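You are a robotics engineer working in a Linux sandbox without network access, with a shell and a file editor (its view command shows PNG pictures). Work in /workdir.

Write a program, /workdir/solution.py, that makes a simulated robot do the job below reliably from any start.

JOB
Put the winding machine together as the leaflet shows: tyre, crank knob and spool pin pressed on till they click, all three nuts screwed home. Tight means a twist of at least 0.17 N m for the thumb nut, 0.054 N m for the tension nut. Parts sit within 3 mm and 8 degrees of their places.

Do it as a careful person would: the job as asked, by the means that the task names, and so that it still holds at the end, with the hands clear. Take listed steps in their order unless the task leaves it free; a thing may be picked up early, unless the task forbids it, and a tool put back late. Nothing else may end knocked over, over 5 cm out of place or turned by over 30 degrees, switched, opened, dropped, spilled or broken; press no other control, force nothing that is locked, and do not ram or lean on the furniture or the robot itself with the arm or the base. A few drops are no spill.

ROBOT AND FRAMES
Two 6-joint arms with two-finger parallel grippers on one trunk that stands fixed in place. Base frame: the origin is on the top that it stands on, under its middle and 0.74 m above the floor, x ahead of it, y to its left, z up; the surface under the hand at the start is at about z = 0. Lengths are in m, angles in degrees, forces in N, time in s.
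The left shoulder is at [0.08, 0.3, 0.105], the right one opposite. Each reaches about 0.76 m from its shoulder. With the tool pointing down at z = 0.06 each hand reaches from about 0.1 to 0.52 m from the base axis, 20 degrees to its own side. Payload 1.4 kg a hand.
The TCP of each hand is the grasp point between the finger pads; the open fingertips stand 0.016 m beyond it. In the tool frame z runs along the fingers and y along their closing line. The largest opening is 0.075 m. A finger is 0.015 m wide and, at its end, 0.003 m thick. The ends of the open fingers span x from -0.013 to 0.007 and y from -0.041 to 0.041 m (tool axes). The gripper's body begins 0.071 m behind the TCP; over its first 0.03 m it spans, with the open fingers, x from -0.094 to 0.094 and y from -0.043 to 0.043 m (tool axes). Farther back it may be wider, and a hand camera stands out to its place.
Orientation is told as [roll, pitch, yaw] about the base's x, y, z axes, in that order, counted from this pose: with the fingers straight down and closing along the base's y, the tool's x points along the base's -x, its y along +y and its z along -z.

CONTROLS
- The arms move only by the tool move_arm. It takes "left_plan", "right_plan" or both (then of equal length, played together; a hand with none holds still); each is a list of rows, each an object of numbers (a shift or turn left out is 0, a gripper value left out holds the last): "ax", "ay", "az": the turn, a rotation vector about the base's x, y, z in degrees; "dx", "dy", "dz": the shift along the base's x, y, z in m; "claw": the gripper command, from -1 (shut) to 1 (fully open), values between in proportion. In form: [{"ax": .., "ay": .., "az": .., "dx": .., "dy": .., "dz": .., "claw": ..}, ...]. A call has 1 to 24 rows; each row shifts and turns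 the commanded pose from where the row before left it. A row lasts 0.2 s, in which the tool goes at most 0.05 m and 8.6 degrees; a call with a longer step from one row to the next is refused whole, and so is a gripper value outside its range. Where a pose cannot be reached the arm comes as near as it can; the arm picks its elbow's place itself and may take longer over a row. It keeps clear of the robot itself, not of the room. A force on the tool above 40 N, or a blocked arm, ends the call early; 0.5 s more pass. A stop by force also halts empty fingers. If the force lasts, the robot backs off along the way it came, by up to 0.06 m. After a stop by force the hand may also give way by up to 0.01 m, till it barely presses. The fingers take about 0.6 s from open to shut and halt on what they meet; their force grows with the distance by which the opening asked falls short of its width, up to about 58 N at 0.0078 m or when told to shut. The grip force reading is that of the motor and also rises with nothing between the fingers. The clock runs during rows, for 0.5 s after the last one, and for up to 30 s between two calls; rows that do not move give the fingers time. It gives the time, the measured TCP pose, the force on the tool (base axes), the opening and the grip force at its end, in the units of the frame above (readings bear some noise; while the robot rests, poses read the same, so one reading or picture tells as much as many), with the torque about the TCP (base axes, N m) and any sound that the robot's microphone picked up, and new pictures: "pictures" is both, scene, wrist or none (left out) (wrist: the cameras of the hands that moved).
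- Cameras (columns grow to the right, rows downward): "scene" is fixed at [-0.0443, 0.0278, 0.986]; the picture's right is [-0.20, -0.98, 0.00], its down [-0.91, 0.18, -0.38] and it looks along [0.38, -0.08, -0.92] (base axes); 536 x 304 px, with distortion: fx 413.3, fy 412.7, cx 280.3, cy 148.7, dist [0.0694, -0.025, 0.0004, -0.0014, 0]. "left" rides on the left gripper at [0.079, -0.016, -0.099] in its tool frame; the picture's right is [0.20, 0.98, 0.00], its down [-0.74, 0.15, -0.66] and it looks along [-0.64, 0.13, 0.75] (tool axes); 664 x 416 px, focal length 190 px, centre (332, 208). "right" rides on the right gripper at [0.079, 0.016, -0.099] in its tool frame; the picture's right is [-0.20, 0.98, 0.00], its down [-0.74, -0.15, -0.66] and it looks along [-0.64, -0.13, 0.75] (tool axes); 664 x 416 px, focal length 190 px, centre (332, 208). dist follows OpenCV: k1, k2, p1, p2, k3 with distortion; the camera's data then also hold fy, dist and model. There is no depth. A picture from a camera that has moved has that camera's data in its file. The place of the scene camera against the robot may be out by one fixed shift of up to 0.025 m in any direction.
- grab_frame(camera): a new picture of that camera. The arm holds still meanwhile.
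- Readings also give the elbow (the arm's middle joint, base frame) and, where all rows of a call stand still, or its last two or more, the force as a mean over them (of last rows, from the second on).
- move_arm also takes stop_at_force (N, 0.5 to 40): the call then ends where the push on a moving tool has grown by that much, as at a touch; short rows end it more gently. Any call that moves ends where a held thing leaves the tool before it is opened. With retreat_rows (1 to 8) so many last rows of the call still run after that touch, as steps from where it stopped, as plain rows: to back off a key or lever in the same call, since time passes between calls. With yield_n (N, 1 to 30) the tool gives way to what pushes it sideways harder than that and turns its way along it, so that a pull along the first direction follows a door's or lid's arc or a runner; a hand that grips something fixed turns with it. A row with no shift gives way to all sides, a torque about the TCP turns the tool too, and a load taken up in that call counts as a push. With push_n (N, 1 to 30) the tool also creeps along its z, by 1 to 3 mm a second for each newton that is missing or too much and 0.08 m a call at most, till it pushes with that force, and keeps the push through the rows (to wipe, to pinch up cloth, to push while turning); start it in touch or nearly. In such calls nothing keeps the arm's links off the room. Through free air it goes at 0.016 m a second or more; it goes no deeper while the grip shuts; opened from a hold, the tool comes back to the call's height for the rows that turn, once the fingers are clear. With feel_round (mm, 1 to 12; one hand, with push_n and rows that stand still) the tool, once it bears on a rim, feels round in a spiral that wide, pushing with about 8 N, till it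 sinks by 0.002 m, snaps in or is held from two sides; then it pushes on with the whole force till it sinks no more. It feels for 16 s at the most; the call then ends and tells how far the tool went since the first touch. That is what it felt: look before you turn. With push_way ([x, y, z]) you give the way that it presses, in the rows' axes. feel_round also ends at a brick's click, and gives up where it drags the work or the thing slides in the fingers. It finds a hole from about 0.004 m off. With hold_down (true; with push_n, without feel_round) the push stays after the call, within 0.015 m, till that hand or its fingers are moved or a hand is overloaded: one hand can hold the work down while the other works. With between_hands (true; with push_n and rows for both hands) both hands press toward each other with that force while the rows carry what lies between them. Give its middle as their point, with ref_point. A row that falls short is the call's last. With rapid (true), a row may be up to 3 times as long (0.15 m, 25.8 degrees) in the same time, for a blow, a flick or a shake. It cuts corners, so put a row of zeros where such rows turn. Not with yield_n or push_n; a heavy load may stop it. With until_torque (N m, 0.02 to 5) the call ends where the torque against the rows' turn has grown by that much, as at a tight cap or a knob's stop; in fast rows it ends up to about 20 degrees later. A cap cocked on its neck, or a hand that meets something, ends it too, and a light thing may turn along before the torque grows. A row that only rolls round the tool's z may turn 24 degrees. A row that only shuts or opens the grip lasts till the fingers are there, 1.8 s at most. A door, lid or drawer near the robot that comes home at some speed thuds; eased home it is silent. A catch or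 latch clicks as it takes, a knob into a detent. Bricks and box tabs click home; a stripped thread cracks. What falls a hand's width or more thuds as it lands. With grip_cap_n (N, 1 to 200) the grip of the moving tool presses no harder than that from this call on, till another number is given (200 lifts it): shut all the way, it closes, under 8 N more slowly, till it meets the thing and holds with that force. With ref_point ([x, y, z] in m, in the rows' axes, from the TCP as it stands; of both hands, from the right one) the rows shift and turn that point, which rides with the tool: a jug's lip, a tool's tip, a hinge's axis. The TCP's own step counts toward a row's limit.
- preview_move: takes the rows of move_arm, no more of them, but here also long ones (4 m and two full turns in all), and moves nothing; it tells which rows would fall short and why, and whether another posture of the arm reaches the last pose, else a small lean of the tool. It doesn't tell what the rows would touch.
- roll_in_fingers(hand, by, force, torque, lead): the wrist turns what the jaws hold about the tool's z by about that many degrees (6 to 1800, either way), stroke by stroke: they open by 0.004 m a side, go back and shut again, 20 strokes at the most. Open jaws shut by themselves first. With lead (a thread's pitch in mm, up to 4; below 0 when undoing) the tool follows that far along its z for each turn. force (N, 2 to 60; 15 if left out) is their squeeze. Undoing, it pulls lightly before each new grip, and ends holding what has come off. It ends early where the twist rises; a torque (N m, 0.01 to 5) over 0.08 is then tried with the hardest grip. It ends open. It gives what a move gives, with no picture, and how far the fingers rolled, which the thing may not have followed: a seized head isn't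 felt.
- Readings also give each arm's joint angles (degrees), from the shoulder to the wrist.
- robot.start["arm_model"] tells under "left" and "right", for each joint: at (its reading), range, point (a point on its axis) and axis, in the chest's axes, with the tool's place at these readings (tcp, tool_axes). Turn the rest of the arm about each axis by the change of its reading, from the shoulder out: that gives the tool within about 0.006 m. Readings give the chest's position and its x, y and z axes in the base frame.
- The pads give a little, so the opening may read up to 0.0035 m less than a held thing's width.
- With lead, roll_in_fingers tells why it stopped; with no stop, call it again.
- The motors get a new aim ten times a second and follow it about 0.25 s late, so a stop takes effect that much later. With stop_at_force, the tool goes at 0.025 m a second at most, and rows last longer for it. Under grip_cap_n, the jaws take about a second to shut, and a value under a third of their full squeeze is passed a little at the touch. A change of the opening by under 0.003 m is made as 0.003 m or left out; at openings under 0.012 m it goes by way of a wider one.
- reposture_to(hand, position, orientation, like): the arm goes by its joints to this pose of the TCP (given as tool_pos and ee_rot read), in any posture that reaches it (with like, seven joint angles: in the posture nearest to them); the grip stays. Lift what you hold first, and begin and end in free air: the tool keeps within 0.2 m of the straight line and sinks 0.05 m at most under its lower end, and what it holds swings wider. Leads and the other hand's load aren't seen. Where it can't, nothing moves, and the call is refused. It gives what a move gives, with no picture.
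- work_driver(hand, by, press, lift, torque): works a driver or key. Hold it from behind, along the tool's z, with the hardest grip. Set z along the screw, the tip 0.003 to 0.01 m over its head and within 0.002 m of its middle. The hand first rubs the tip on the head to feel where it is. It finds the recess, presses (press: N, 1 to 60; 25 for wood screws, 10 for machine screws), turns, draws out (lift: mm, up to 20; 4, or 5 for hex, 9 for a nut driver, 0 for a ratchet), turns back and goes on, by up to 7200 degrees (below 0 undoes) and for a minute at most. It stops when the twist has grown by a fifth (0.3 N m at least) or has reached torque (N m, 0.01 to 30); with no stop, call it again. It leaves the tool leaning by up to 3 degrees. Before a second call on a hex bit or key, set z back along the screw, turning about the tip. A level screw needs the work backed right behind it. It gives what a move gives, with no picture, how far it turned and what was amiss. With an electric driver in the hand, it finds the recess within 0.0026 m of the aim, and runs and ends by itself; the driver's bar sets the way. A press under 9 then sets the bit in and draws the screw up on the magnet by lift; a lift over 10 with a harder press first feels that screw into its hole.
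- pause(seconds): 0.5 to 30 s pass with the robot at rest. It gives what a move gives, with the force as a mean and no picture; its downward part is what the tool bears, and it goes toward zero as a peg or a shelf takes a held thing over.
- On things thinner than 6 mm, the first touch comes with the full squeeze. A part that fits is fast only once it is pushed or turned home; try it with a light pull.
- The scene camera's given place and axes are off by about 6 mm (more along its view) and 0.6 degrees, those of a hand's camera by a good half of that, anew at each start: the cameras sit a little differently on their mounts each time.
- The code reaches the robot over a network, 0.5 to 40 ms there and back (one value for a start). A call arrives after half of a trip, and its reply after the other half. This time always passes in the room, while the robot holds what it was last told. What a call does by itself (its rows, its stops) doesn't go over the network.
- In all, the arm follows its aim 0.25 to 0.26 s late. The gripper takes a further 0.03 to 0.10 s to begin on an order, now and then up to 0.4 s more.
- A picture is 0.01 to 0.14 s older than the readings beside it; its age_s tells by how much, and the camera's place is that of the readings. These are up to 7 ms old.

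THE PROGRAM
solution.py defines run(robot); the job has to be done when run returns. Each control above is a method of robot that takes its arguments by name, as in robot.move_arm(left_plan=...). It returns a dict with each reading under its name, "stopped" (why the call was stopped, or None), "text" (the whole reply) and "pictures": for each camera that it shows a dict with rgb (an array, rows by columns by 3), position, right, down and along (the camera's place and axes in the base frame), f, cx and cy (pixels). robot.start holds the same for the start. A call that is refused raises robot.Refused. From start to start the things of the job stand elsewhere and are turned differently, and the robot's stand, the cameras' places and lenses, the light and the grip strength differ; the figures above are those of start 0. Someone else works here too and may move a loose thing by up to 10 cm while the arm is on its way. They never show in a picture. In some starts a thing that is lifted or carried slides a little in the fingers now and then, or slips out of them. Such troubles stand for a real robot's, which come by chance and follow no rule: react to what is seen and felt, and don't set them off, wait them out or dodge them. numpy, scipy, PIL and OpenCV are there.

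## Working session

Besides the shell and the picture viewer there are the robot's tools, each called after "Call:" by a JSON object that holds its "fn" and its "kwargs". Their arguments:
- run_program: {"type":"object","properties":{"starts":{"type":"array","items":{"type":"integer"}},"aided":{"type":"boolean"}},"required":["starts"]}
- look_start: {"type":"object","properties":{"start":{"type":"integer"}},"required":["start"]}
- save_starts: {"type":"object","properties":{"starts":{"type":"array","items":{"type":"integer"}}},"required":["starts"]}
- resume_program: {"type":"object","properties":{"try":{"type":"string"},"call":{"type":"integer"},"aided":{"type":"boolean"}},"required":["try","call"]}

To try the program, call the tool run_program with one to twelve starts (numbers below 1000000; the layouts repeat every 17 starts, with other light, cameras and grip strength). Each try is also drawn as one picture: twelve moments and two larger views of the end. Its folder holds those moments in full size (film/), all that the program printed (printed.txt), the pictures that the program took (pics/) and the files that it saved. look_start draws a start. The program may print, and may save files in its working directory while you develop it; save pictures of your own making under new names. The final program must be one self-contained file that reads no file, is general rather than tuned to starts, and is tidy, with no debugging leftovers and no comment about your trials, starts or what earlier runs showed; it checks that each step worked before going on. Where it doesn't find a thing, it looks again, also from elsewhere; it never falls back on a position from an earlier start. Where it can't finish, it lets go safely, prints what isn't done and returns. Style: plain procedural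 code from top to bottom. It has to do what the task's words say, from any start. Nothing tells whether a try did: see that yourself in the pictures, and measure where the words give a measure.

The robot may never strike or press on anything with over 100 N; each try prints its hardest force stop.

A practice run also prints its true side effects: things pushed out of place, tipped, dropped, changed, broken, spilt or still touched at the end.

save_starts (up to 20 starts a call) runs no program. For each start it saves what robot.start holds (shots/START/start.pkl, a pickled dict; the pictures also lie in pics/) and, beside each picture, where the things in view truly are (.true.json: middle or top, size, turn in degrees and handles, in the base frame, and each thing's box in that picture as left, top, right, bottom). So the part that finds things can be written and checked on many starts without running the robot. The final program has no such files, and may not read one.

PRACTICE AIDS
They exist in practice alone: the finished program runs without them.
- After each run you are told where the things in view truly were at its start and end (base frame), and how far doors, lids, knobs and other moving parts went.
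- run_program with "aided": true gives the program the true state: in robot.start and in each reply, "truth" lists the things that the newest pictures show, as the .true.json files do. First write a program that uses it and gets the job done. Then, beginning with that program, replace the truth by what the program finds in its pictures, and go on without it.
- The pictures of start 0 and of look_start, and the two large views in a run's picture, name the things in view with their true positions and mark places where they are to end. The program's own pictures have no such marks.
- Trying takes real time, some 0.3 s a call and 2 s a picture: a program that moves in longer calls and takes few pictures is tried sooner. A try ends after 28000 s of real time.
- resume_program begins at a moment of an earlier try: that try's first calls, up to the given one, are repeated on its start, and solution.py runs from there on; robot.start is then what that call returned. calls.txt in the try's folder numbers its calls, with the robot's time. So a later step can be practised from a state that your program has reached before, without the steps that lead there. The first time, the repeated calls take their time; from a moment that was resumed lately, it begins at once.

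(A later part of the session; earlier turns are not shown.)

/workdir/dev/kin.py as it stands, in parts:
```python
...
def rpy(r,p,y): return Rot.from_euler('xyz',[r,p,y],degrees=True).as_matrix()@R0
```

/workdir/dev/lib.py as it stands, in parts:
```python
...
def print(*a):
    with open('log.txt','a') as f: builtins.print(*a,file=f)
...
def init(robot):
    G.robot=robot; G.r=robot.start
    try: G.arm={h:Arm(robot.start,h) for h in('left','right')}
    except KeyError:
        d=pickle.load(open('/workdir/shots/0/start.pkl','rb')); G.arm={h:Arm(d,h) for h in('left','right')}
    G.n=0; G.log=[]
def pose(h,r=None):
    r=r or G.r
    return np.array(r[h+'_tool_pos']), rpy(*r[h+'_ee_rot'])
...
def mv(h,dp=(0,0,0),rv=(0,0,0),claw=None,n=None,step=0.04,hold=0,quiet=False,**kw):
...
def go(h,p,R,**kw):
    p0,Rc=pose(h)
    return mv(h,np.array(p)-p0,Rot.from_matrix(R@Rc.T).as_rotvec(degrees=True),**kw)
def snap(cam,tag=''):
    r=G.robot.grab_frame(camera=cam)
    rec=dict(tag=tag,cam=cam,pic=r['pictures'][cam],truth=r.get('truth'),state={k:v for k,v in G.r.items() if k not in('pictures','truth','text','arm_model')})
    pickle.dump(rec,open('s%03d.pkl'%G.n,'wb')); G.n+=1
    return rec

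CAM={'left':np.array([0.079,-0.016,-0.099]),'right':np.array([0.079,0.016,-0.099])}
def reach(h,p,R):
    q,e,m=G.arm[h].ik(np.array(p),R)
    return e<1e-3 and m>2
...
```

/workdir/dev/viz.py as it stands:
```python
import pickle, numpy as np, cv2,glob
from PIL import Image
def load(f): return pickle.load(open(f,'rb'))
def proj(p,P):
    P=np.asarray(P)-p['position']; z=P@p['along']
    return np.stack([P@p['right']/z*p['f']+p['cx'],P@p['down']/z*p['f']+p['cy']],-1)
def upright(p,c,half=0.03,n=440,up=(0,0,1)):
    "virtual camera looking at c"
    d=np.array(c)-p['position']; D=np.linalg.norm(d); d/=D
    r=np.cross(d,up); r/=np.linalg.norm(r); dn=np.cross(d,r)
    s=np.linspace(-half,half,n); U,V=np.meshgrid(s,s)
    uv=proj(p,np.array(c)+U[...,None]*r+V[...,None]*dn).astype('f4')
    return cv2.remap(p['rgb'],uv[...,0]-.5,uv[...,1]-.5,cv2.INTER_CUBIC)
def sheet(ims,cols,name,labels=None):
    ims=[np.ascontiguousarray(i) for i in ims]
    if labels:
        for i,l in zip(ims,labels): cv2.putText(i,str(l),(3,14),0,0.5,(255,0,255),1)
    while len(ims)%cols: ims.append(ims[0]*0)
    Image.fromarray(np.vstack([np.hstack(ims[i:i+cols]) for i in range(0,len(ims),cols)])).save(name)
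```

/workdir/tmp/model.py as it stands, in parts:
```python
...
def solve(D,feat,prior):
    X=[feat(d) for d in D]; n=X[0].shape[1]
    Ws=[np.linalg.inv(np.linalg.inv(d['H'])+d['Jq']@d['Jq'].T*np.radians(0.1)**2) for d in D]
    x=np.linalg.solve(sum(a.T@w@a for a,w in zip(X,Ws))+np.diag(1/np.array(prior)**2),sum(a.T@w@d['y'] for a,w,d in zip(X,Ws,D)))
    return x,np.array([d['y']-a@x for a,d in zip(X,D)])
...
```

View /workdir/tmp/a.png

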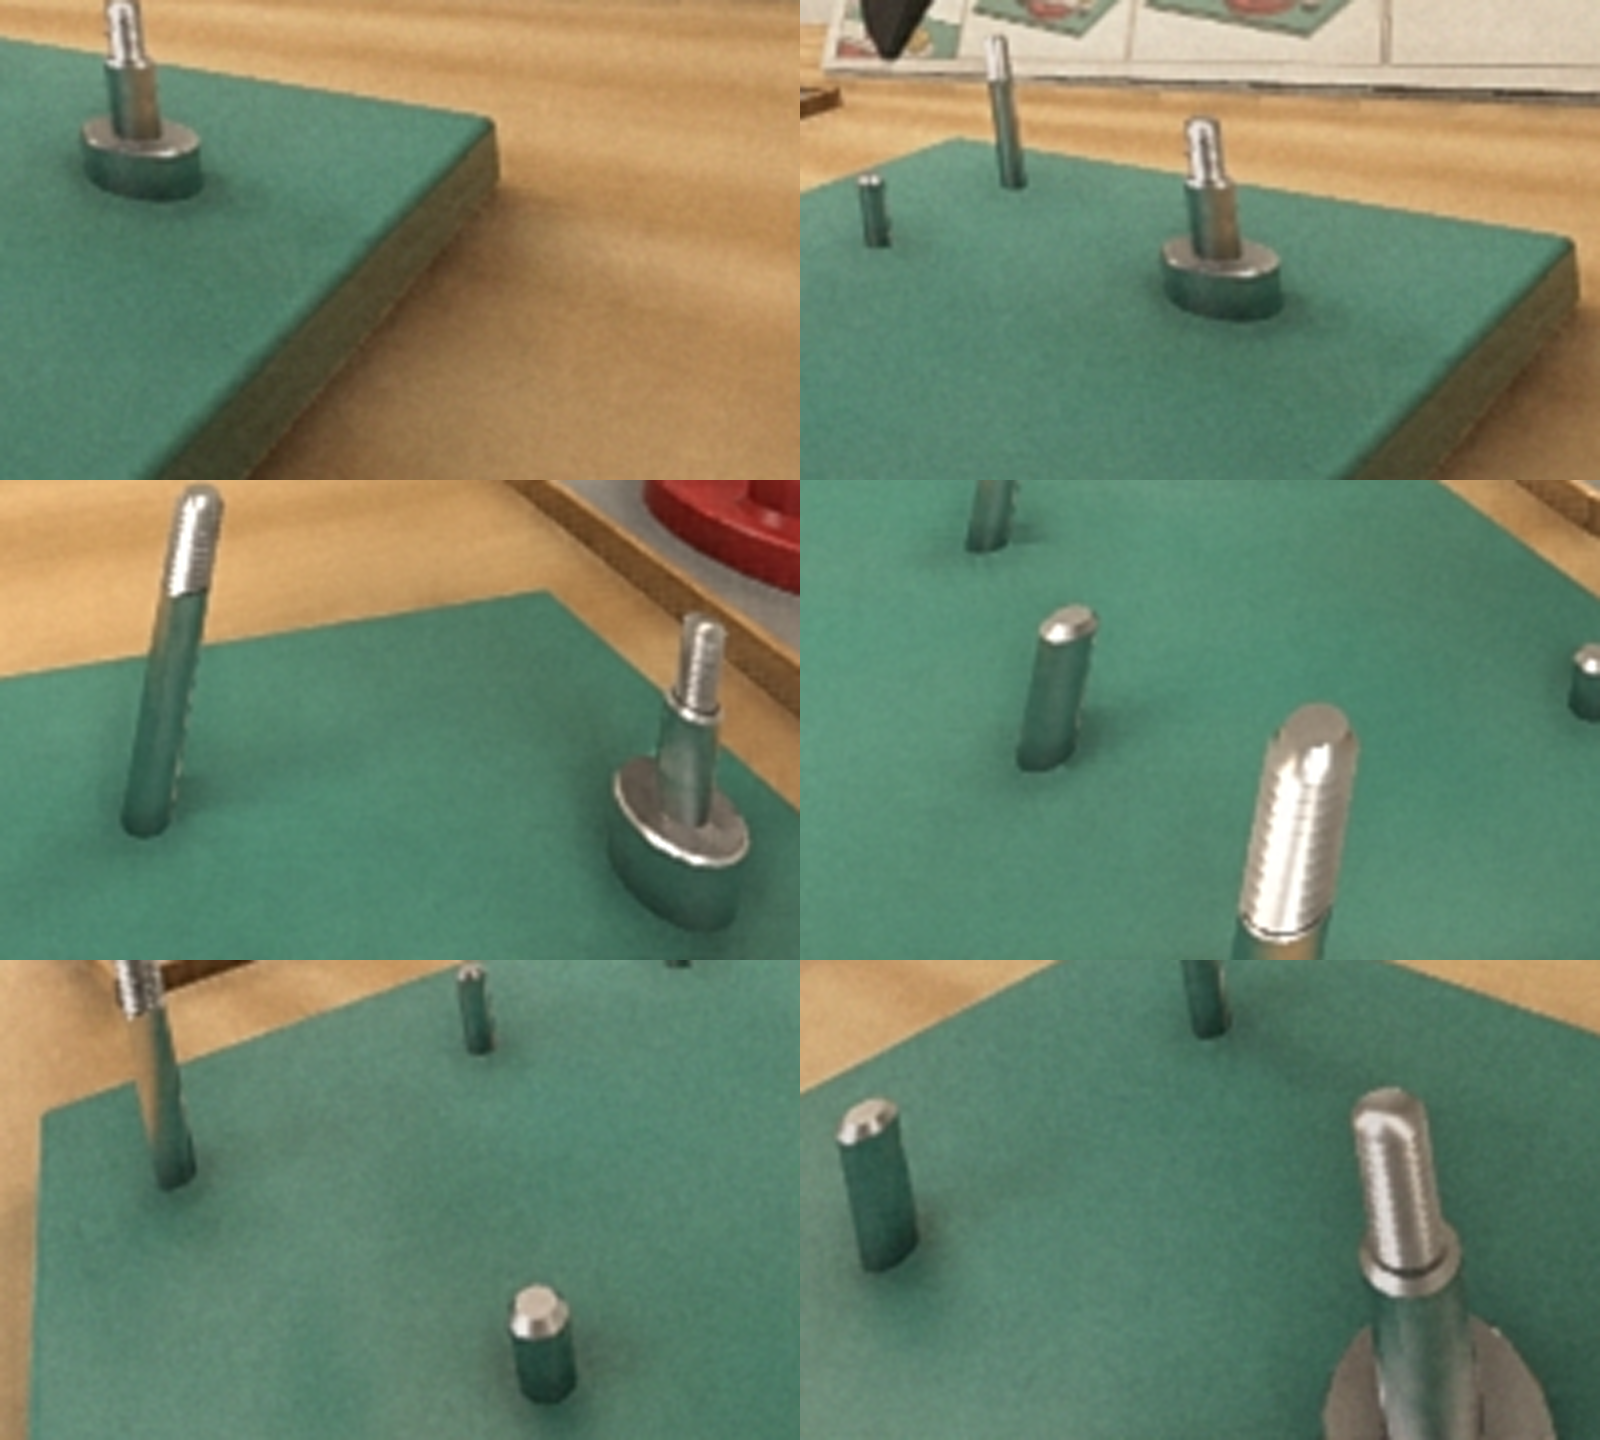

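```bash
cd /workdir; cat > dev/geo.py <<'E'
import cv2
import numpy as np
from scipy.spatial import ConvexHull
from scipy.spatial.transform import Rotation

MM = 1e-3
X, Y, Z = np.eye(3)


def unit(v):
    return v / np.maximum(np.linalg.norm(v, axis=-1, keepdims=True), 1e-12)


def turn(axis, degrees):
    return cv2.Rodrigues(np.radians(degrees) * np.asarray(axis, float))[0]


def rotvec(R):
    return Rotation.from_matrix(R).as_rotvec()


def frame(place=(0, 0, 0), R=None):
    T = np.eye(4)
    T[:3, 3] = place
    if R is not None:
        T[:3, :3] = R
    return T


def inv(T):
    return frame(-T[:3, :3].T @ T[:3, 3], T[:3, :3].T)


def carry(T, points):
    return np.asarray(points) @ T[:3, :3].T + T[:3, 3]


def nudged(T, twist, about=None):
    """T shifted by twist[:3] and turned by twist[3:] about a point (its own origin if none is given)."""
    about = T[:3, 3] if about is None else about
    R = cv2.Rodrigues(np.asarray(twist[3:], float))[0]
    return frame(about + twist[:3] + R @ (T[:3, 3] - about), R @ T[:3, :3])


def twist_between(A, B, about=None):
    """The twist that takes A to B."""
    about = A[:3, 3] if about is None else about
    D = B @ inv(A)
    return np.r_[carry(D, about) - about, rotvec(D[:3, :3])]


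def cross(a, b):
    return a[..., [1, 2, 0]] * b[..., [2, 0, 1]] - a[..., [2, 0, 1]] * b[..., [1, 2, 0]]


def lathe(profile, at=(0, 0), step=1.5):
    """A turned solid; the profile (radius, height in mm) runs from its foot outward and up."""
    rz = np.array(profile, float) * MM
    centre = np.r_[np.array(at) * MM, 0]
    along = np.roll(rz, -1, 0) - rz
    normal = unit(np.c_[along[:, 1], -along[:, 0]])
    edges, walls, rings = [], [], []
    for k, (r, z) in enumerate(rz):
        if r > 0:
            angle = np.linspace(0, 2 * np.pi, int(np.clip(2 * np.pi * r / (step * MM), 12, 90)), endpoint=False)
            out = np.c_[np.cos(angle), np.sin(angle), 0 * angle]
            before, after = normal[k - 1], normal[k]
            convex = np.full(len(out), before[0] * after[1] - before[1] * after[0] > 0)
            edges.append(np.c_[centre + r * out + z * Z, cross(Z, out), before[0] * out + before[1] * Z,
                               after[0] * out + after[1] * Z, convex])
        count = int(along[k, 1] / (step * MM) + 0.2)
        if r > 0 and count > 0:
            walls += [np.r_[centre[:2], rz[k] + along[k] * (i + 0.5) / count, normal[k]] for i in range(count)]
    levels = np.unique(rz[:, 1])
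    for low, high in zip(levels, levels[1:]):
        ends = sorted(sorted(a[0] + d[0] * (z - a[1]) / d[1] for z in (low, high))
                      for a, d in zip(rz, along) if min(a[1], a[1] + d[1]) < (low + high) / 2 < max(a[1], a[1] + d[1]))
        rings += [np.r_[centre[:2], inner[1], outer[0], low, high] for inner, outer in zip(ends[::2], ends[1::2])]
    return dict(edges=edges, walls=walls, rings=rings, hulls=[])


def block(corners, low, high, step=1.5):
    """A convex outline (mm, anticlockwise) drawn up from one height to another."""
    xy = np.c_[np.array(corners, float), np.zeros(len(corners))] * MM
    along = np.roll(xy, -1, 0) - xy
    normal = cross(unit(along), Z)
    edges = []
    for k in range(len(xy)):
        for start, run, other in ((xy[k] + high * MM * Z, along[k], Z), (xy[k] + low * MM * Z, along[k], -Z),
                                  (xy[k] + low * MM * Z, (high - low) * MM * Z, normal[k - 1])):
            count = max(1, round(np.linalg.norm(run) / (step * MM)))
            edges += [np.r_[start + run * (i + 0.5) / count, unit(run), normal[k], other, 1] for i in range(count)]
    hull = ConvexHull(np.r_[xy + low * MM * Z, xy + high * MM * Z]).equations
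    return dict(edges=edges, walls=[], rings=[], hulls=[np.unique(hull.round(9), axis=0)])


def shape(*solids):
    whole = {key: [row for solid in solids for row in solid[key]] for key in ('edges', 'walls', 'rings', 'hulls')}
    for key, width in (('edges', 13), ('walls', 6), ('rings', 6)):
        whole[key] = np.vstack(whole[key] + [np.zeros((0, width))])
    return whole


def hidden(body, points, eye, slack=0.3 * MM):
    """Which points the body hides from the eye (all in the body's frame)."""
    ray = eye - points
    result = np.zeros(len(points), bool)
    if len(body['rings']):
        x, y, inner, outer, low, high = body['rings'].T
        dx, dy, dz = ray[:, :1], ray[:, 1:2], np.where(abs(ray[:, 2:]) < 1e-9, 1e-9, ray[:, 2:])
        px, py, pz = points[:, :1] - x, points[:, 1:2] - y, points[:, 2:]
        a, b = (low - pz) / dz, (high - pz) / dz
        enter, leave = np.maximum(np.minimum(a, b), 0.004), np.minimum(np.maximum(a, b), 1)
        nearest = np.clip(-(px * dx + py * dy) / (dx * dx + dy * dy + 1e-12), enter, leave)
        least, first, last = (np.hypot(px + t * dx, py + t * dy) for t in (nearest, enter, leave))
        result |= ((enter < leave) & (least < outer - slack) & (np.maximum(first, last) > inner + slack)).any(1)
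    for hull in body['hulls']:
        rate = ray @ hull[:, :3].T
        t = -(points @ hull[:, :3].T + hull[:, 3] + slack) / np.where(abs(rate) < 1e-12, 1e-12, rate)
        result |= np.where(rate < 0, t, 0).max(1) < np.where(rate >= 0, t, 1).min(1)
    return result


def contour(body, eye):
    """The body's edges that the eye sees: points, directions, and whether they lie on an outline."""
    edges = body['edges']
    to_eye = eye - edges[:, :3]
    front_a, front_b = (np.sum(to_eye * edges[:, k:k + 3], 1) > 0 for k in (6, 9))
    outline = (front_a != front_b) & (edges[:, 12] > 0)
    keep = outline | (front_a & front_b & (np.sum(edges[:, 6:9] * edges[:, 9:12], 1) < 0.75))
    points, ways, outlines = [edges[keep, :3]], [edges[keep, 3:6]], [outline[keep]]
    x, y, r, z, nr, nz = body['walls'].T
    cosine = (r - nz * (eye[2] - z) / nr) / (np.hypot(eye[0] - x, eye[1] - y) + 1e-9)
    for side in (-1, 1):
        angle = np.arctan2(eye[1] - y, eye[0] - x) + side * np.arccos(np.clip(cosine, -1, 1))
        seen = abs(cosine) < 1
        points.append(np.c_[x + r * np.cos(angle), y + r * np.sin(angle), z][seen])
        ways.append(np.c_[-nz * np.cos(angle), -nz * np.sin(angle), nr][seen])
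        outlines.append(seen[seen])
    points, ways, outlines = np.vstack(points), np.vstack(ways), np.concatenate(outlines)
    free = ~hidden(body, points, eye)
    return points[free], ways[free], outlines[free]


def pixels(shot, points):
    local = (points - shot['pose'][:3, 3]) @ shot['pose'][:3, :3]
    return local[..., :2] / np.maximum(local[..., 2:], 1e-4) * shot['f'] + shot['centre']


def sample(image, uv):
    uv = uv.astype(np.float32)
    return cv2.remap(image, uv[..., 0], uv[..., 1], cv2.INTER_LINEAR)


def in_picture(shot, uv, margin=3):
    height, width = shot['image'].shape[:2]
    return (uv[..., 0] > margin) & (uv[..., 1] > margin) & (uv[..., 0] < width - margin) & (uv[..., 1] < height - margin)


def visible_edges(shot, body, T, screens=()):
    """The body's edges in a shot: world points, pixels, normals in the picture, outline flags."""
    eye = shot['pose'][:3, 3]
    points, ways, outline = contour(body, carry(inv(T), eye))
    points, ways = carry(T, points), ways @ T[:3, :3].T
    uv = pixels(shot, points)
    keep = in_picture(shot, uv)
    for screen, where in screens:
        back = inv(where)
        keep[keep] = ~hidden(screen, carry(back, points[keep]), carry(back, eye), -0.6 * MM)
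    tangent = unit(pixels(shot, points + 0.1 * MM * ways) - uv)
    return points[keep], uv[keep], np.c_[tangent[:, 1], -tangent[:, 0]][keep], outline[keep]


def edge_offsets(shot, uv, normal, reach):
    """How far along each normal the likeliest edge lies, and how clear it is (0 to 1)."""
    s = np.arange(-2 * round(2 * reach) - 2, 2 * round(2 * reach) + 3) / 2
    change = sample(shot['tensor'], uv[:, None] + s[:, None] * normal[:, None])
    aligned = change[..., 0] * (normal[:, :1] ** 2 - normal[:, 1:] ** 2) + change[..., 1] * 2 * normal[:, :1] * normal[:, 1:]
    strength = np.sqrt(np.maximum(aligned, 0))
    left, middle, right = strength[:, :-2], strength[:, 1:-1], strength[:, 2:]
    merit = np.sqrt(middle) * (middle >= left) * (middle >= right) * np.exp(-0.5 * (s[1:-1] / reach) ** 2)
    rows, best = np.arange(len(uv)), merit.argmax(1)
    left, middle, right = left[rows, best], middle[rows, best], right[rows, best]
    offset = s[best + 1] + np.clip(0.25 * (right - left) / np.maximum(2 * middle - left - right, 1e-6), -0.25, 0.25)
    return offset, (merit[rows, best] > 0) * middle ** 2 / (change[rows, best + 1, 2] + shot['noise'])


def pixel_gradient(shot, points, normal):
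    """Pixels along the normal per metre that a point moves."""
    R = shot['pose'][:3, :3]
    local = (points - shot['pose'][:3, 3]) @ R
    return np.c_[normal, -np.sum(normal * local[:, :2], 1) / local[:, 2]] * shot['f'] / local[:, 2:] @ R.T


def edge_tensor(image):
    """Per pixel: the direction (as a double angle) and the strength of the colour change, at twice the resolution."""
    smooth = cv2.GaussianBlur(image, (0, 0), 0.5)
    gx, gy = (cv2.Scharr(smooth, cv2.CV_32F, *d, scale=1 / 32) for d in ((1, 0), (0, 1)))
    xx, yy, xy = (gx * gx).sum(2), (gy * gy).sum(2), (gx * gy).sum(2)
    return np.dstack([xx - yy, 2 * xy, xx + yy])
E
cat > tmp/patch.py <<'E'
s=open('dev/geo.py').read()
a=s.index('def edge_offsets'); b=s.index('def pixel_gradient')
s=s[:a]+'''def edge_offsets(shot, uv, normal, reach):
    """How far along each normal the likeliest edge lies, and how clear it is (0 to 1)."""
    s = np.arange(-round(4 * reach) - 2, round(4 * reach) + 3) / 2
    spots = uv[:, None] + s[:, None] * normal[:, None]
    gx, gy = sample(shot['gx'], spots, cv2.INTER_CUBIC), sample(shot['gy'], spots, cv2.INTER_CUBIC)
    nx, ny = normal.T.astype(np.float32)[:, :, None, None]
    across, along = ((gx * nx + gy * ny) ** 2).sum(2), ((gx * ny - gy * nx) ** 2).sum(2)
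    clear = np.maximum(across - along, 0) / (across + along + shot['noise'])
    left, middle, right = (np.sqrt(across[:, k:k + len(s) - 2]) for k in range(3))
    peak = (middle >= left) & (middle >= right)
    merit = peak * clear[:, 1:-1] * np.sqrt(middle) * np.exp(-0.5 * (s[1:-1] / reach) ** 2)
    rows, best = np.arange(len(uv)), merit.argmax(1)
    left, middle, right = left[rows, best], middle[rows, best], right[rows, best]
    offset = s[best + 1] + np.clip(0.25 * (right - left) / np.maximum(2 * middle - left - right, 1e-6), -0.25, 0.25)
    return offset, (merit[rows, best] > 0) * clear[rows, best + 1]


'''+s[b:s.index('def edge_tensor')]+'''def develop(picture):
    """A picture with its colour gradients, and per pixel the direction (as a double angle) of its edge."""
    image = picture['rgb'].astype(np.float32)
    smooth = cv2.GaussianBlur(image, (0, 0), 0.5)
    gx, gy = (cv2.Scharr(smooth, cv2.CV_32F, *order, scale=1 / 32) for order in ((1, 0), (0, 1)))
    xx, yy, xy = (gx * gx).sum(2), (gy * gy).sum(2), (gx * gy).sum(2)
    noise = 8 * float(np.percentile((xx + yy)[::4, ::4], 35)) + 4
    return dict(image=image, gx=gx, gy=gy, noise=noise, edges=np.dstack([xx - yy, 2 * xy]) / (xx + yy + noise)[..., None],
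                f=picture['f'], centre=np.array([picture['cx'], picture['cy']]) - 0.5)
'''
s=s.replace('''def sample(image, uv):
    uv = uv.astype(np.float32)
    return cv2.remap(image, uv[..., 0], uv[..., 1], cv2.INTER_LINEAR)''','''def sample(image, uv, how=cv2.INTER_LINEAR):
    return cv2.remap(image, uv.astype(np.float32), None, how)''')
open('dev/geo.py','w').write(s)
E
python3 tmp/patch.py
cat > tmp/a.py <<'E'
import sys;sys.path.insert(0,'dev')
from viz import *; from geo import *
cal=load('tmp/cal.pkl')
# triangulate grey blobs near rough post places
S=[]
for s in (0,5,16,7):
  for o in cal[s]:
    r=load(o['f']); im=r['pic']['rgb'].astype('f4')
    S.append(dict(image=im,pose=inv(frame(o['t'],o['R'])),f=190.5,centre=np.array([331.5,207.5])))
for name,(x,y),zs in (('A',(-76,-21),(44,56)),('sp',(-26,-21),(18,34)),('wh',(26,-21),(18,34)),('B',(76,-21),(44,56)),('T',(-44,41),(36,52)),('stub',(55,42),(14,28))):
    g=np.stack(np.meshgrid(np.arange(x-8,x+8,.5),np.arange(y-8,y+8,.5),np.arange(*zs,.5),indexing='ij'),-1)*MM
    acc=0;n=0
    for sh in S[::2]:
        uv=pixels(sh,g.reshape(32*32,-1,3)); I=sample(sh['image'],uv); ok=in_picture(sh,uv)
        v=((I[...,1]-I[...,0])/(I[...,1]+I[...,0]+10)<0.06)
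        if ok.all() and v.mean()<0.4: acc=acc+v;n+=1
    acc=acc.reshape(g.shape[:3])/n; m=acc>0.9*acc.max(); print(name,n,acc.max().round(2),(g[m].mean(0)*1e3).round(1),(g[m].min(0)*1e3),(g[m].max(0)*1e3))
E
python3 tmp/a.py
```

```text
A 70 1.0 [-72.5 -21.3  46.6] [-75. -24.  44.] [-70.  -18.5  51.5]
sp 155 1.0 [-25.6 -21.9  24.6] [-27.5 -23.5  22. ] [-24. -20.  27.]
wh 155 0.99 [ 26.1 -21.9  24.6] [ 24. -24.  22.] [ 28.  -20.   27.5]
B 62 1.0 [ 82.2 -21.9  46.9] [ 80. -25.  44.] [ 83.5 -19.   51.5]
T 77 1.0 [-45.1  38.   38. ] [-48.  36.  36.] [-42.5  40.   41.5]
stub 149 1.0 [55.1 42.2 16.5] [53.  40.5 14. ] [57.  44.  19.5]
```

```bash
cd /workdir; cat > dev/meas.py <<'E'
from geo import *
from viz import *
def terms(shot,body,T,reach,screens=(),about=None,sig=None,wt=None):
    P,uv,n,out=visible_edges(shot,body,T,screens)
    if len(P)<3: return np.zeros((6,6)),np.zeros(6),0,0
    e,c=edge_offsets(shot,uv,n,reach); g=pixel_gradient(shot,P,n)
    Jm=np.c_[g,cross(P-(T[:3,3] if about is None else about),g)]
    sig=sig or max(0.4,reach*0.5)
    w=c/(1+(e/sig)**2)**2/sig**2*np.where(out,1,0.3 if wt is None else wt)
    return Jm.T@(Jm*w[:,None]),Jm.T@(w*e),np.sum(c/(1+(e/0.5)**2)),len(P)
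def hough(shots,Ts,rmax,z0,z1,res=0.1,gain=1):
    "ring / wall evidence in (r,z); Ts = pose of the axis frame per shot"
    r,z=np.meshgrid(np.arange(0,rmax,res)*MM,np.arange(z1,z0,-res)*MM)
    ring=0;nr=0;wall=0;nw=0;col=0
    for sh,T in zip(shots,Ts):
        eye=carry(inv(T),sh['pose'][:3,3]); a0=np.arctan2(eye[1],eye[0])
        def resp(a,wallmode):
            o=np.stack([np.cos(a)+0*r,np.sin(a)+0*r,0*r],-1); P=carry(T,o*r[...,None]+z[...,None]*Z)
            d=(Z+0*o if wallmode else cross(Z,o))@T[:3,:3].T; uv=pixels(sh,P); t=unit(pixels(sh,P+1e-4*d)-uv)
            gx=sample(sh['gx'],uv,cv2.INTER_CUBIC);gy=sample(sh['gy'],uv,cv2.INTER_CUBIC)
            ac=((gx*t[...,1:]-gy*t[...,:1])**2).sum(-1); al=((gx*t[...,:1]+gy*t[...,1:])**2).sum(-1)
            ok=in_picture(sh,uv)*sh.get('w',1); return np.sqrt(np.maximum(ac-al,0))*ok,ok,sample(sh['image'],uv)*ok[...,None]
        for a in a0+np.radians([-150,-110,-70,-30,0,30,70,110,150,180]):
            v,ok,_=resp(a,False); ring=ring+v; nr=nr+ok
        for sd in(-1,1):
            v,ok,c=resp(a0+sd*np.arccos(np.clip(r/np.hypot(*eye[:2]),0,1)),True); wall=wall+v; nw=nw+ok; col=col+c
    out=[]
    for a in (ring/(nr+1e-6),wall/(nw+1e-6)):
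        out.append(cv2.applyColorMap((255*np.clip(gain*a/a.max(),0,1)).astype('u1'),cv2.COLORMAP_TURBO)[...,::-1].copy())
    out.append((col/(nw[...,None]+1e-6)).astype('u1'))
    for im in out:
        for v in range(0,int(rmax)+1):
            cv2.line(im,(int(v/res),0),(int(v/res),10 if v%5 else im.shape[0]),(255,255,255),1)
        for v in range(int(z0)+1,int(z1)+1):
            y=int((z1-v)/res); cv2.line(im,(0,y),(5 if v%5 else im.shape[1],y),(255,255,255),1)
            if v%5==0: cv2.putText(im,str(v),(im.shape[1]-22,y-2),0,0.4,(255,255,255))
    return np.hstack(out)
def overlay(shot,items,centre,half=45,k=5,screens=()):
    u,v=pixels(shot,np.array(centre)); A=np.array([[k,0,k*(half-u)],[0,k,k*(half-v)]],float)
    im=cv2.warpAffine(shot['image'].astype('u1'),A,(2*half*k,2*half*k),flags=cv2.INTER_CUBIC)
    for body,T in items:
        P,uv,n,out=visible_edges(shot,body,T,screens)
        for q,o in zip(uv@A[:,:2].T+A[:,2],out): cv2.circle(im,(int(round(q[0]*16)),int(round(q[1]*16))),16,(0,255,255) if o else (255,0,255),-1,cv2.LINE_AA,4)
    return im[::-1,::-1]
E
cat > tmp/posts.py <<'E'
import sys;sys.path.insert(0,'dev')
from meas import *
np.set_printoptions(precision=2,suppress=True,linewidth=200)
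cal=load('tmp/cal.pkl'); S=[]
for s in (0,5,16,7,9,8):
  for o in cal[s][::3]:
    sh=develop(load(o['f'])['pic']); del sh['edges']; sh['pose']=inv(frame(o['t'],o['R'])); S.append(sh)
long_=shape(lathe([(0,10),(3,10),(3,40),(2.8,40),(2.8,51),(1.8,53),(0,53)],step=1))
pin=shape(lathe([(0,10),(3,10),(3,26),(1.8,27.5),(0,27.5)],step=1))
stub=shape(lathe([(0,10),(3,10),(3,18.5),(1.8,20),(0,20)],step=1))
ten=shape(lathe([(0,10),(9,10),(9,18),(4,18),(4,31),(2.5,31),(2.5,42),(1.5,43),(0,43)],step=1))
posts=[[long_,(-72.5,-21.5)],[pin,(-25.6,-21.9)],[pin,(26.1,-21.9)],[long_,(82,-21.9)],[ten,(-45,38)],[stub,(55,42)]]
for p in posts:
    T=frame(np.r_[p[1],0]*MM)
    for reach in(2,1.5,1,1,1):
        H=0;b=0
        for sh in S:
            h,bb,_,_=terms(sh,p[0],T,reach); H=H+h;b=b+bb
        d=np.linalg.solve(H[:3,:3],b[:3]); T=nudged(T,np.r_[d,0,0,0])
    print(T[:3,3]*1e3); T[2,3]=0; p.append(T)
ims=[hough(S,[p[2]]*len(S),11 if p[0] is ten else 6,6,56,res=0.07) for p in posts if p is not posts[1] and p is not posts[0]]
Image.fromarray(np.hstack(ims)).save('tmp/a.png')
E
python3 tmp/posts.py
```

```text
[-72.06 -21.89   0.51]
[-25.5  -21.92  -0.31]
[ 26.21 -21.9   -0.26]
[ 82.09 -21.73   0.63]
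[-45.05  37.97   1.15]
[55.12 42.07 -0.51]
```

View /workdir/tmp/a.png

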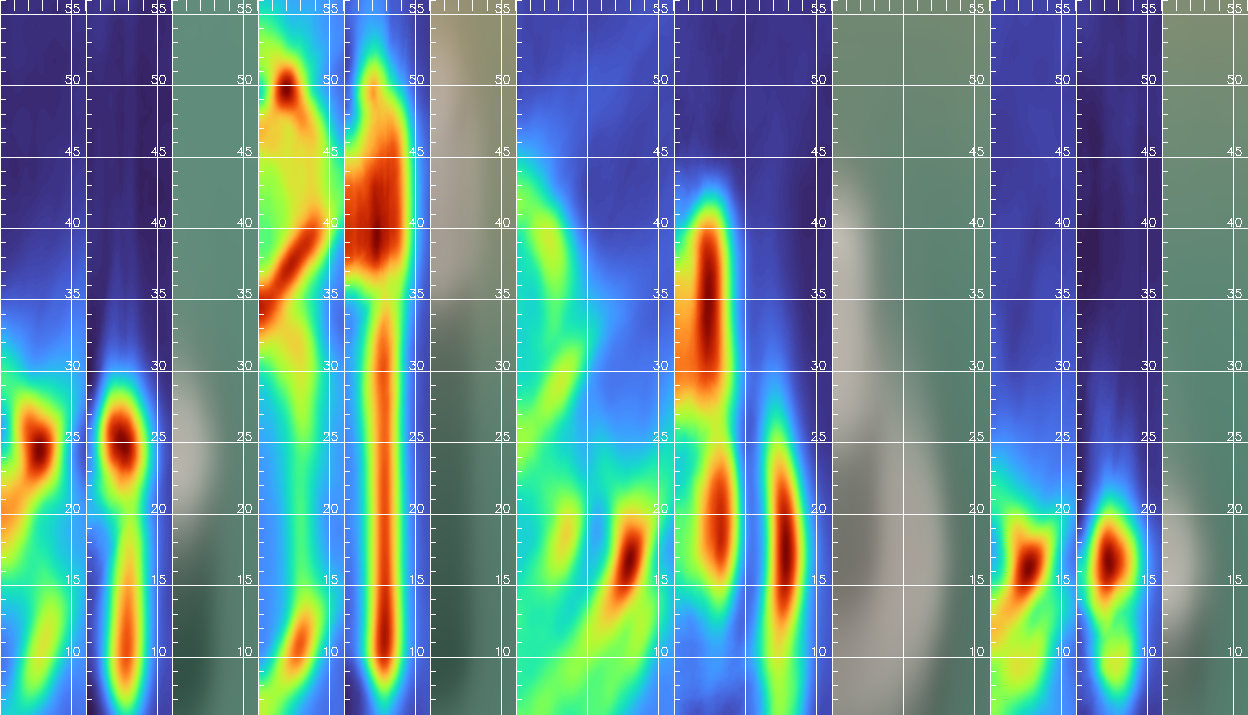

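```bash
cd /workdir
cat > solution.py <<'E'
import sys; sys.path.insert(0,'/workdir/dev')
from lib import *
def side(h,tgt,az,dist,zc,pitch=-57,tag=''):
    R=rpy(0,pitch,az); a=np.radians(az)
    c=np.array([tgt[0]-dist*np.cos(a),tgt[1]-dist*np.sin(a),zc])
    p=c-R@CAM[h]
    if not reach(h,p,R): print('UNREACH',h,p); return
    p0,Rc=pose(h)
    go(h,[p0[0],p0[1],0.12],Rc)
    go(h,[p[0],p[1],0.12],R)
    go(h,p,R,step=0.02)
    snap(h,tag)
def run(robot):
    init(robot)
    T={}
    for t in robot.start['truth']: T.setdefault(t['name'],[]).append(np.array(t['centre']))
    b=T['winding machine base'][0]
    for h,s in(('left',1),('right',-1)):
        go(h,[0.42,0.3*s,0.3],rpy(0,-80,20*s))
        for c in(1,0.6,0.2,-0.2,-0.6,-0.8,-1,1):
            mv(h,claw=c,hold=3); snap(h,'finger')
    go('left',[0.3,0.1,0.13],rpy(0,0,0))
    for p,r in(([0.3,-0.03,0.2],(0,-65,80)),([0.27,-0.03,0.16],(0,-55,70))):
        go('right',p,rpy(*r)); snap('right','hand')
        for y in(-90,):
            go('left',[0.3,0.1,0.13],rpy(0,0,y)); snap('right','hand')
        go('left',[0.3,0.1,0.13],rpy(0,0,0))
    go('right',[0.3,-0.3,0.14],rpy(0,-20,0))
    for h,s,names in(('left',1,('winder spindle','tension disc','tension nut','winder spool','steel bobbin','crank knob')),('right',-1,('drive wheel','crank arm','thumb nut','spacer','bearing bar'))):
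        go(h,[0.36,0.3*s,0.13],rpy(0,-50,0))
        for n in names:
            for c in T[n][-1:]:
                az=np.degrees(np.arctan2(c[1]-0.3*s,c[0]-0.06))
                for da in(-20,20):
                    side(h,c,az+da,0.075 if n!='drive wheel' else 0.1,0.068,-55,tag=n)
        if h=='left':
            for da in(-20,20): side(h,[0.405,0.245],da-10,0.075,0.068,-55,tag='spool pin')
        for dx,dy,az in((0,0,50),(0.03,0,30),(-0.03,0,75),(0,0,85)):
            side(h,b+[dx,dy,0],-az*s,0.125,0.075,-52,tag='base')
        go(h,[0.3,0.3*s,0.14],rpy(0,-10,0))
E
```

```text
(no output)
```

Call:
{"fn": "run_program", "kwargs": {"starts": [5], "aided": true}}

```text
start 5: the program ran to its end; ended at 176 s after 178 calls; force stops 0; side effects: none; picture: runs/007_start5/film.png
truly, at the start (base frame, m): winding machine base middle [0.289, -0.004, 0.027], turned 1.0 degrees; winder spindle middle [0.267, 0.238, 0.029], turned 157.0 degrees; drive wheel middle [0.344, -0.18, 0.029], turned -87.0 degrees; spacer middle [0.339, -0.293, 0.016], turned 83.0 degrees; spacer middle [0.262, -0.321, 0.016], turned 92.0 degrees; bearing bar middle [0.427, -0.23, 0.017], turned -87.0 degrees; crank arm middle [0.264, -0.182, 0.016], turned -87.0 degrees; steel bobbin middle [0.309, 0.251, 0.012], turned -163.0 degrees; tension disc middle [0.347, 0.312, 0.016], turned -90.0 degrees; tension disc middle [0.347, 0.25, 0.016], turned -90.0 degrees; winder spool middle [0.403, 0.311, 0.028], turned 162.0 degrees; rubber tyre middle [0.14, 0.257, 0.005], turned -83.0 degrees; thumb nut middle [0.279, -0.259, 0.013], turned -87.0 degrees; thumb nut middle [0.313, -0.331, 0.013], turned -6.0 degrees; crank knob middle [0.264, 0.312, 0.014],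 turned 144.0 degrees; tension nut middle [0.437, 0.198, 0.013], turned -73.0 degrees
truly, at the end (base frame, m): winding machine base middle [0.289, -0.004, 0.027], turned 1.0 degrees; winder spindle middle [0.267, 0.238, 0.029], turned 157.0 degrees; drive wheel middle [0.344, -0.18, 0.029], turned -87.0 degrees; spacer middle [0.339, -0.293, 0.016], turned 83.0 degrees; spacer middle [0.262, -0.321, 0.016], turned 92.0 degrees; bearing bar middle [0.427, -0.23, 0.017], turned -87.0 degrees; crank arm middle [0.264, -0.182, 0.016], turned -87.0 degrees; steel bobbin middle [0.309, 0.251, 0.012], turned -163.0 degrees; tension disc middle [0.347, 0.312, 0.016], turned -90.0 degrees; tension disc middle [0.347, 0.25, 0.016], turned -90.0 degrees; winder spool middle [0.403, 0.311, 0.028], turned 162.0 degrees; rubber tyre middle [0.14, 0.257, 0.005], turned -83.0 degrees; thumb nut middle [0.279, -0.259, 0.013], turned -87.0 degrees; thumb nut middle [0.313, -0.331, 0.013], turned -6.0 degrees; crank knob middle [0.264, 0.312, 0.014], turned 144.0 degrees; tension nut middle [0.437, 0.198, 0.013], turned -73.0 degrees
```

```bash
cd /workdir; grep -i reach runs/007*/log.txt | cut -c1-40,130-300;  cat > tmp/a.py <<'E'
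import sys;sys.path.insert(0,'dev')
from viz import *
ims=[];L=[];F=[]
for f in sorted(glob.glob('runs/007_start5/s*.pkl')):
    r=load(f); t=r['tag']
    if t=='finger': print(r['cam'],r['state'][r['cam']+'_width'],r['state'][r['cam']+'_gripper_force'],end='; ')
    if t in('finger','hand'): F.append(r['pic']['rgb'][::-1,::-1])
    cs=[x['centre'] for x in r['truth'] if x['name']==t]
    if not cs: continue
    c=min(cs,key=lambda c:np.linalg.norm(proj(r['pic'],c)-[332,50]))
    ims.append(upright(r['pic'],c,0.045 if t in('drive wheel','bearing bar') else 0.032,n=330)); L.append(t+f[-8:-4])
sheet(ims,6,'tmp/a.png',L)
sheet([F[0],F[4],F[6]]+F[-4:-1],3,'tmp/b.png')
E
python3 tmp/a.py
```

```text
left 0.075 0.1; left 0.0601 0.1; left 0.045 0.1; left 0.03 0.0; left 0.015 0.1; left 0.0081 0.0; left 0.0 44.6; left 0.0749 0.0; right 0.075 0.0; right 0.0601 0.1; right 0.045 0.0; right 0.03 0.1; right 0.015 0.1; right 0.0081 0.0; right 0.0 44.5; right 0.075 0.1; 
```

View /workdir/tmp/a.png

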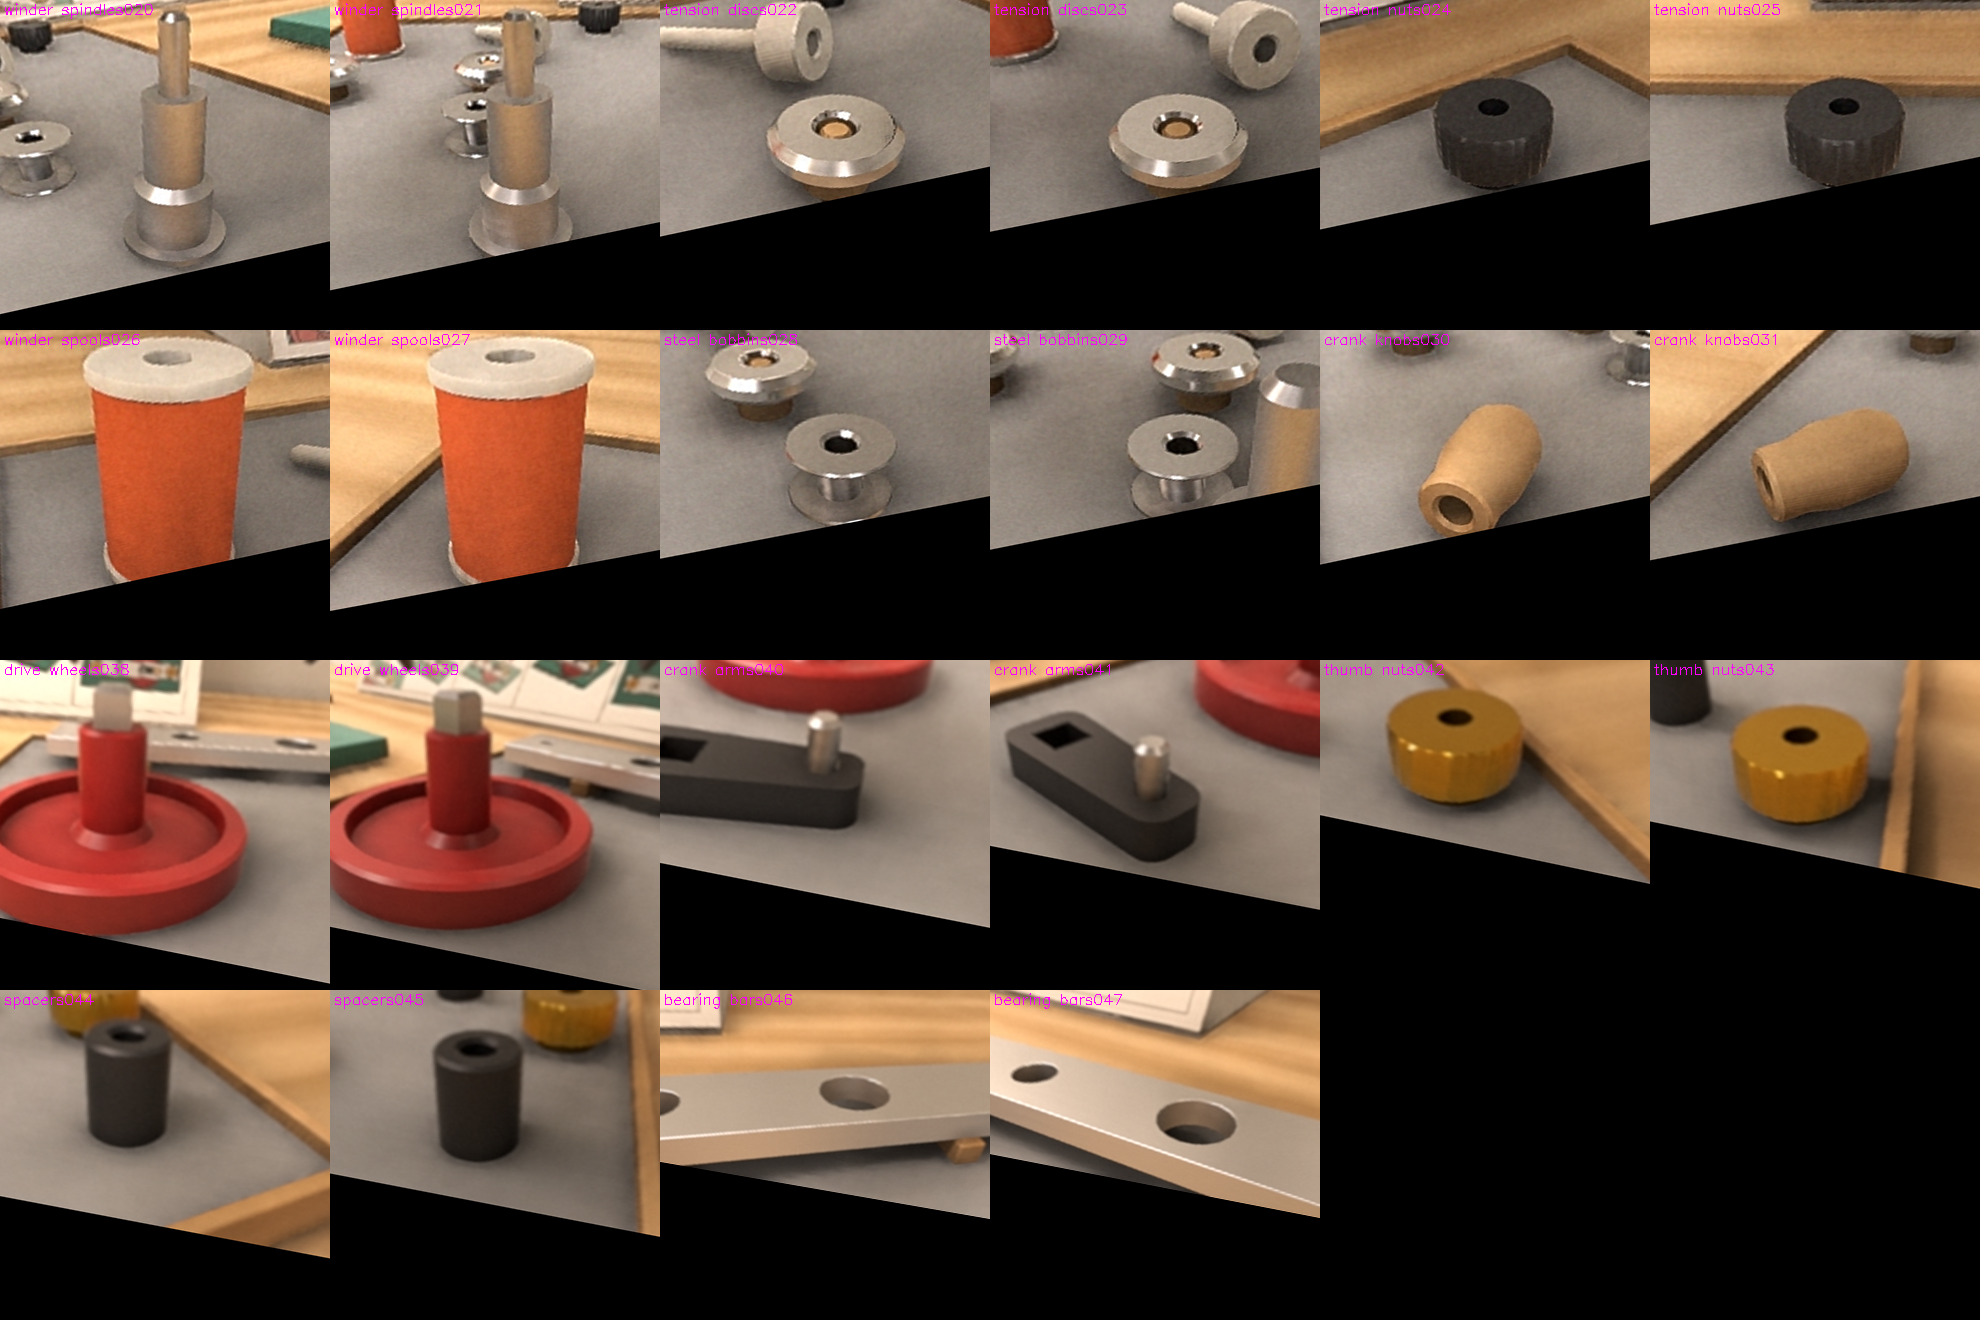

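View /workdir/tmp/b.png

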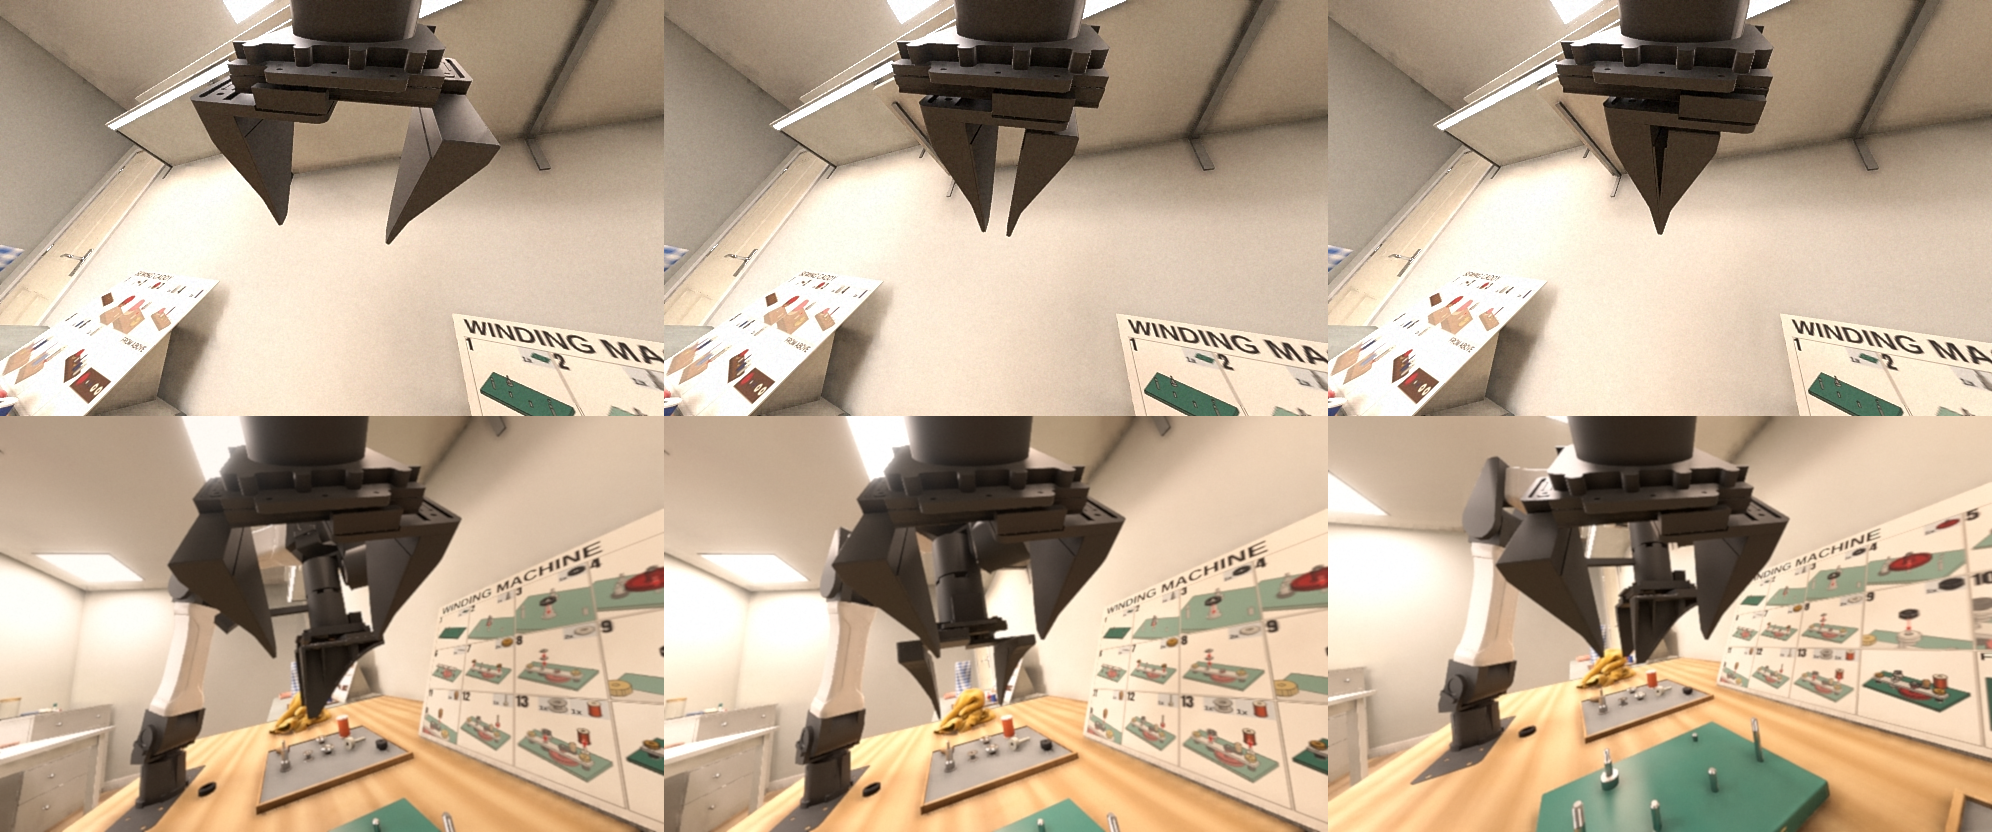

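```bash
cd /workdir; cat > tmp/a.py <<'E'
import sys;sys.path.insert(0,'dev')
from viz import *
def crop(f,u,v,w,h,k,g=0.6):
    im=load(f)['pic']['rgb'][::-1,::-1][v:v+h,u:u+w]
    return cv2.resize((255*(im/255.)**g).astype('u1'),None,fx=k,fy=k,interpolation=cv2.INTER_CUBIC)
d='runs/007_start5/'
a=crop(d+'s000.pkl',185,70,330,180,4)
b=np.hstack([crop(d+'s016.pkl',285,205,110,110,6),crop(d+'s017.pkl',230,205,110,110,6)])
Image.fromarray(np.vstack([a,b])).save('tmp/a.png')
E
python3 tmp/a.py
```

```text
(no output)
```

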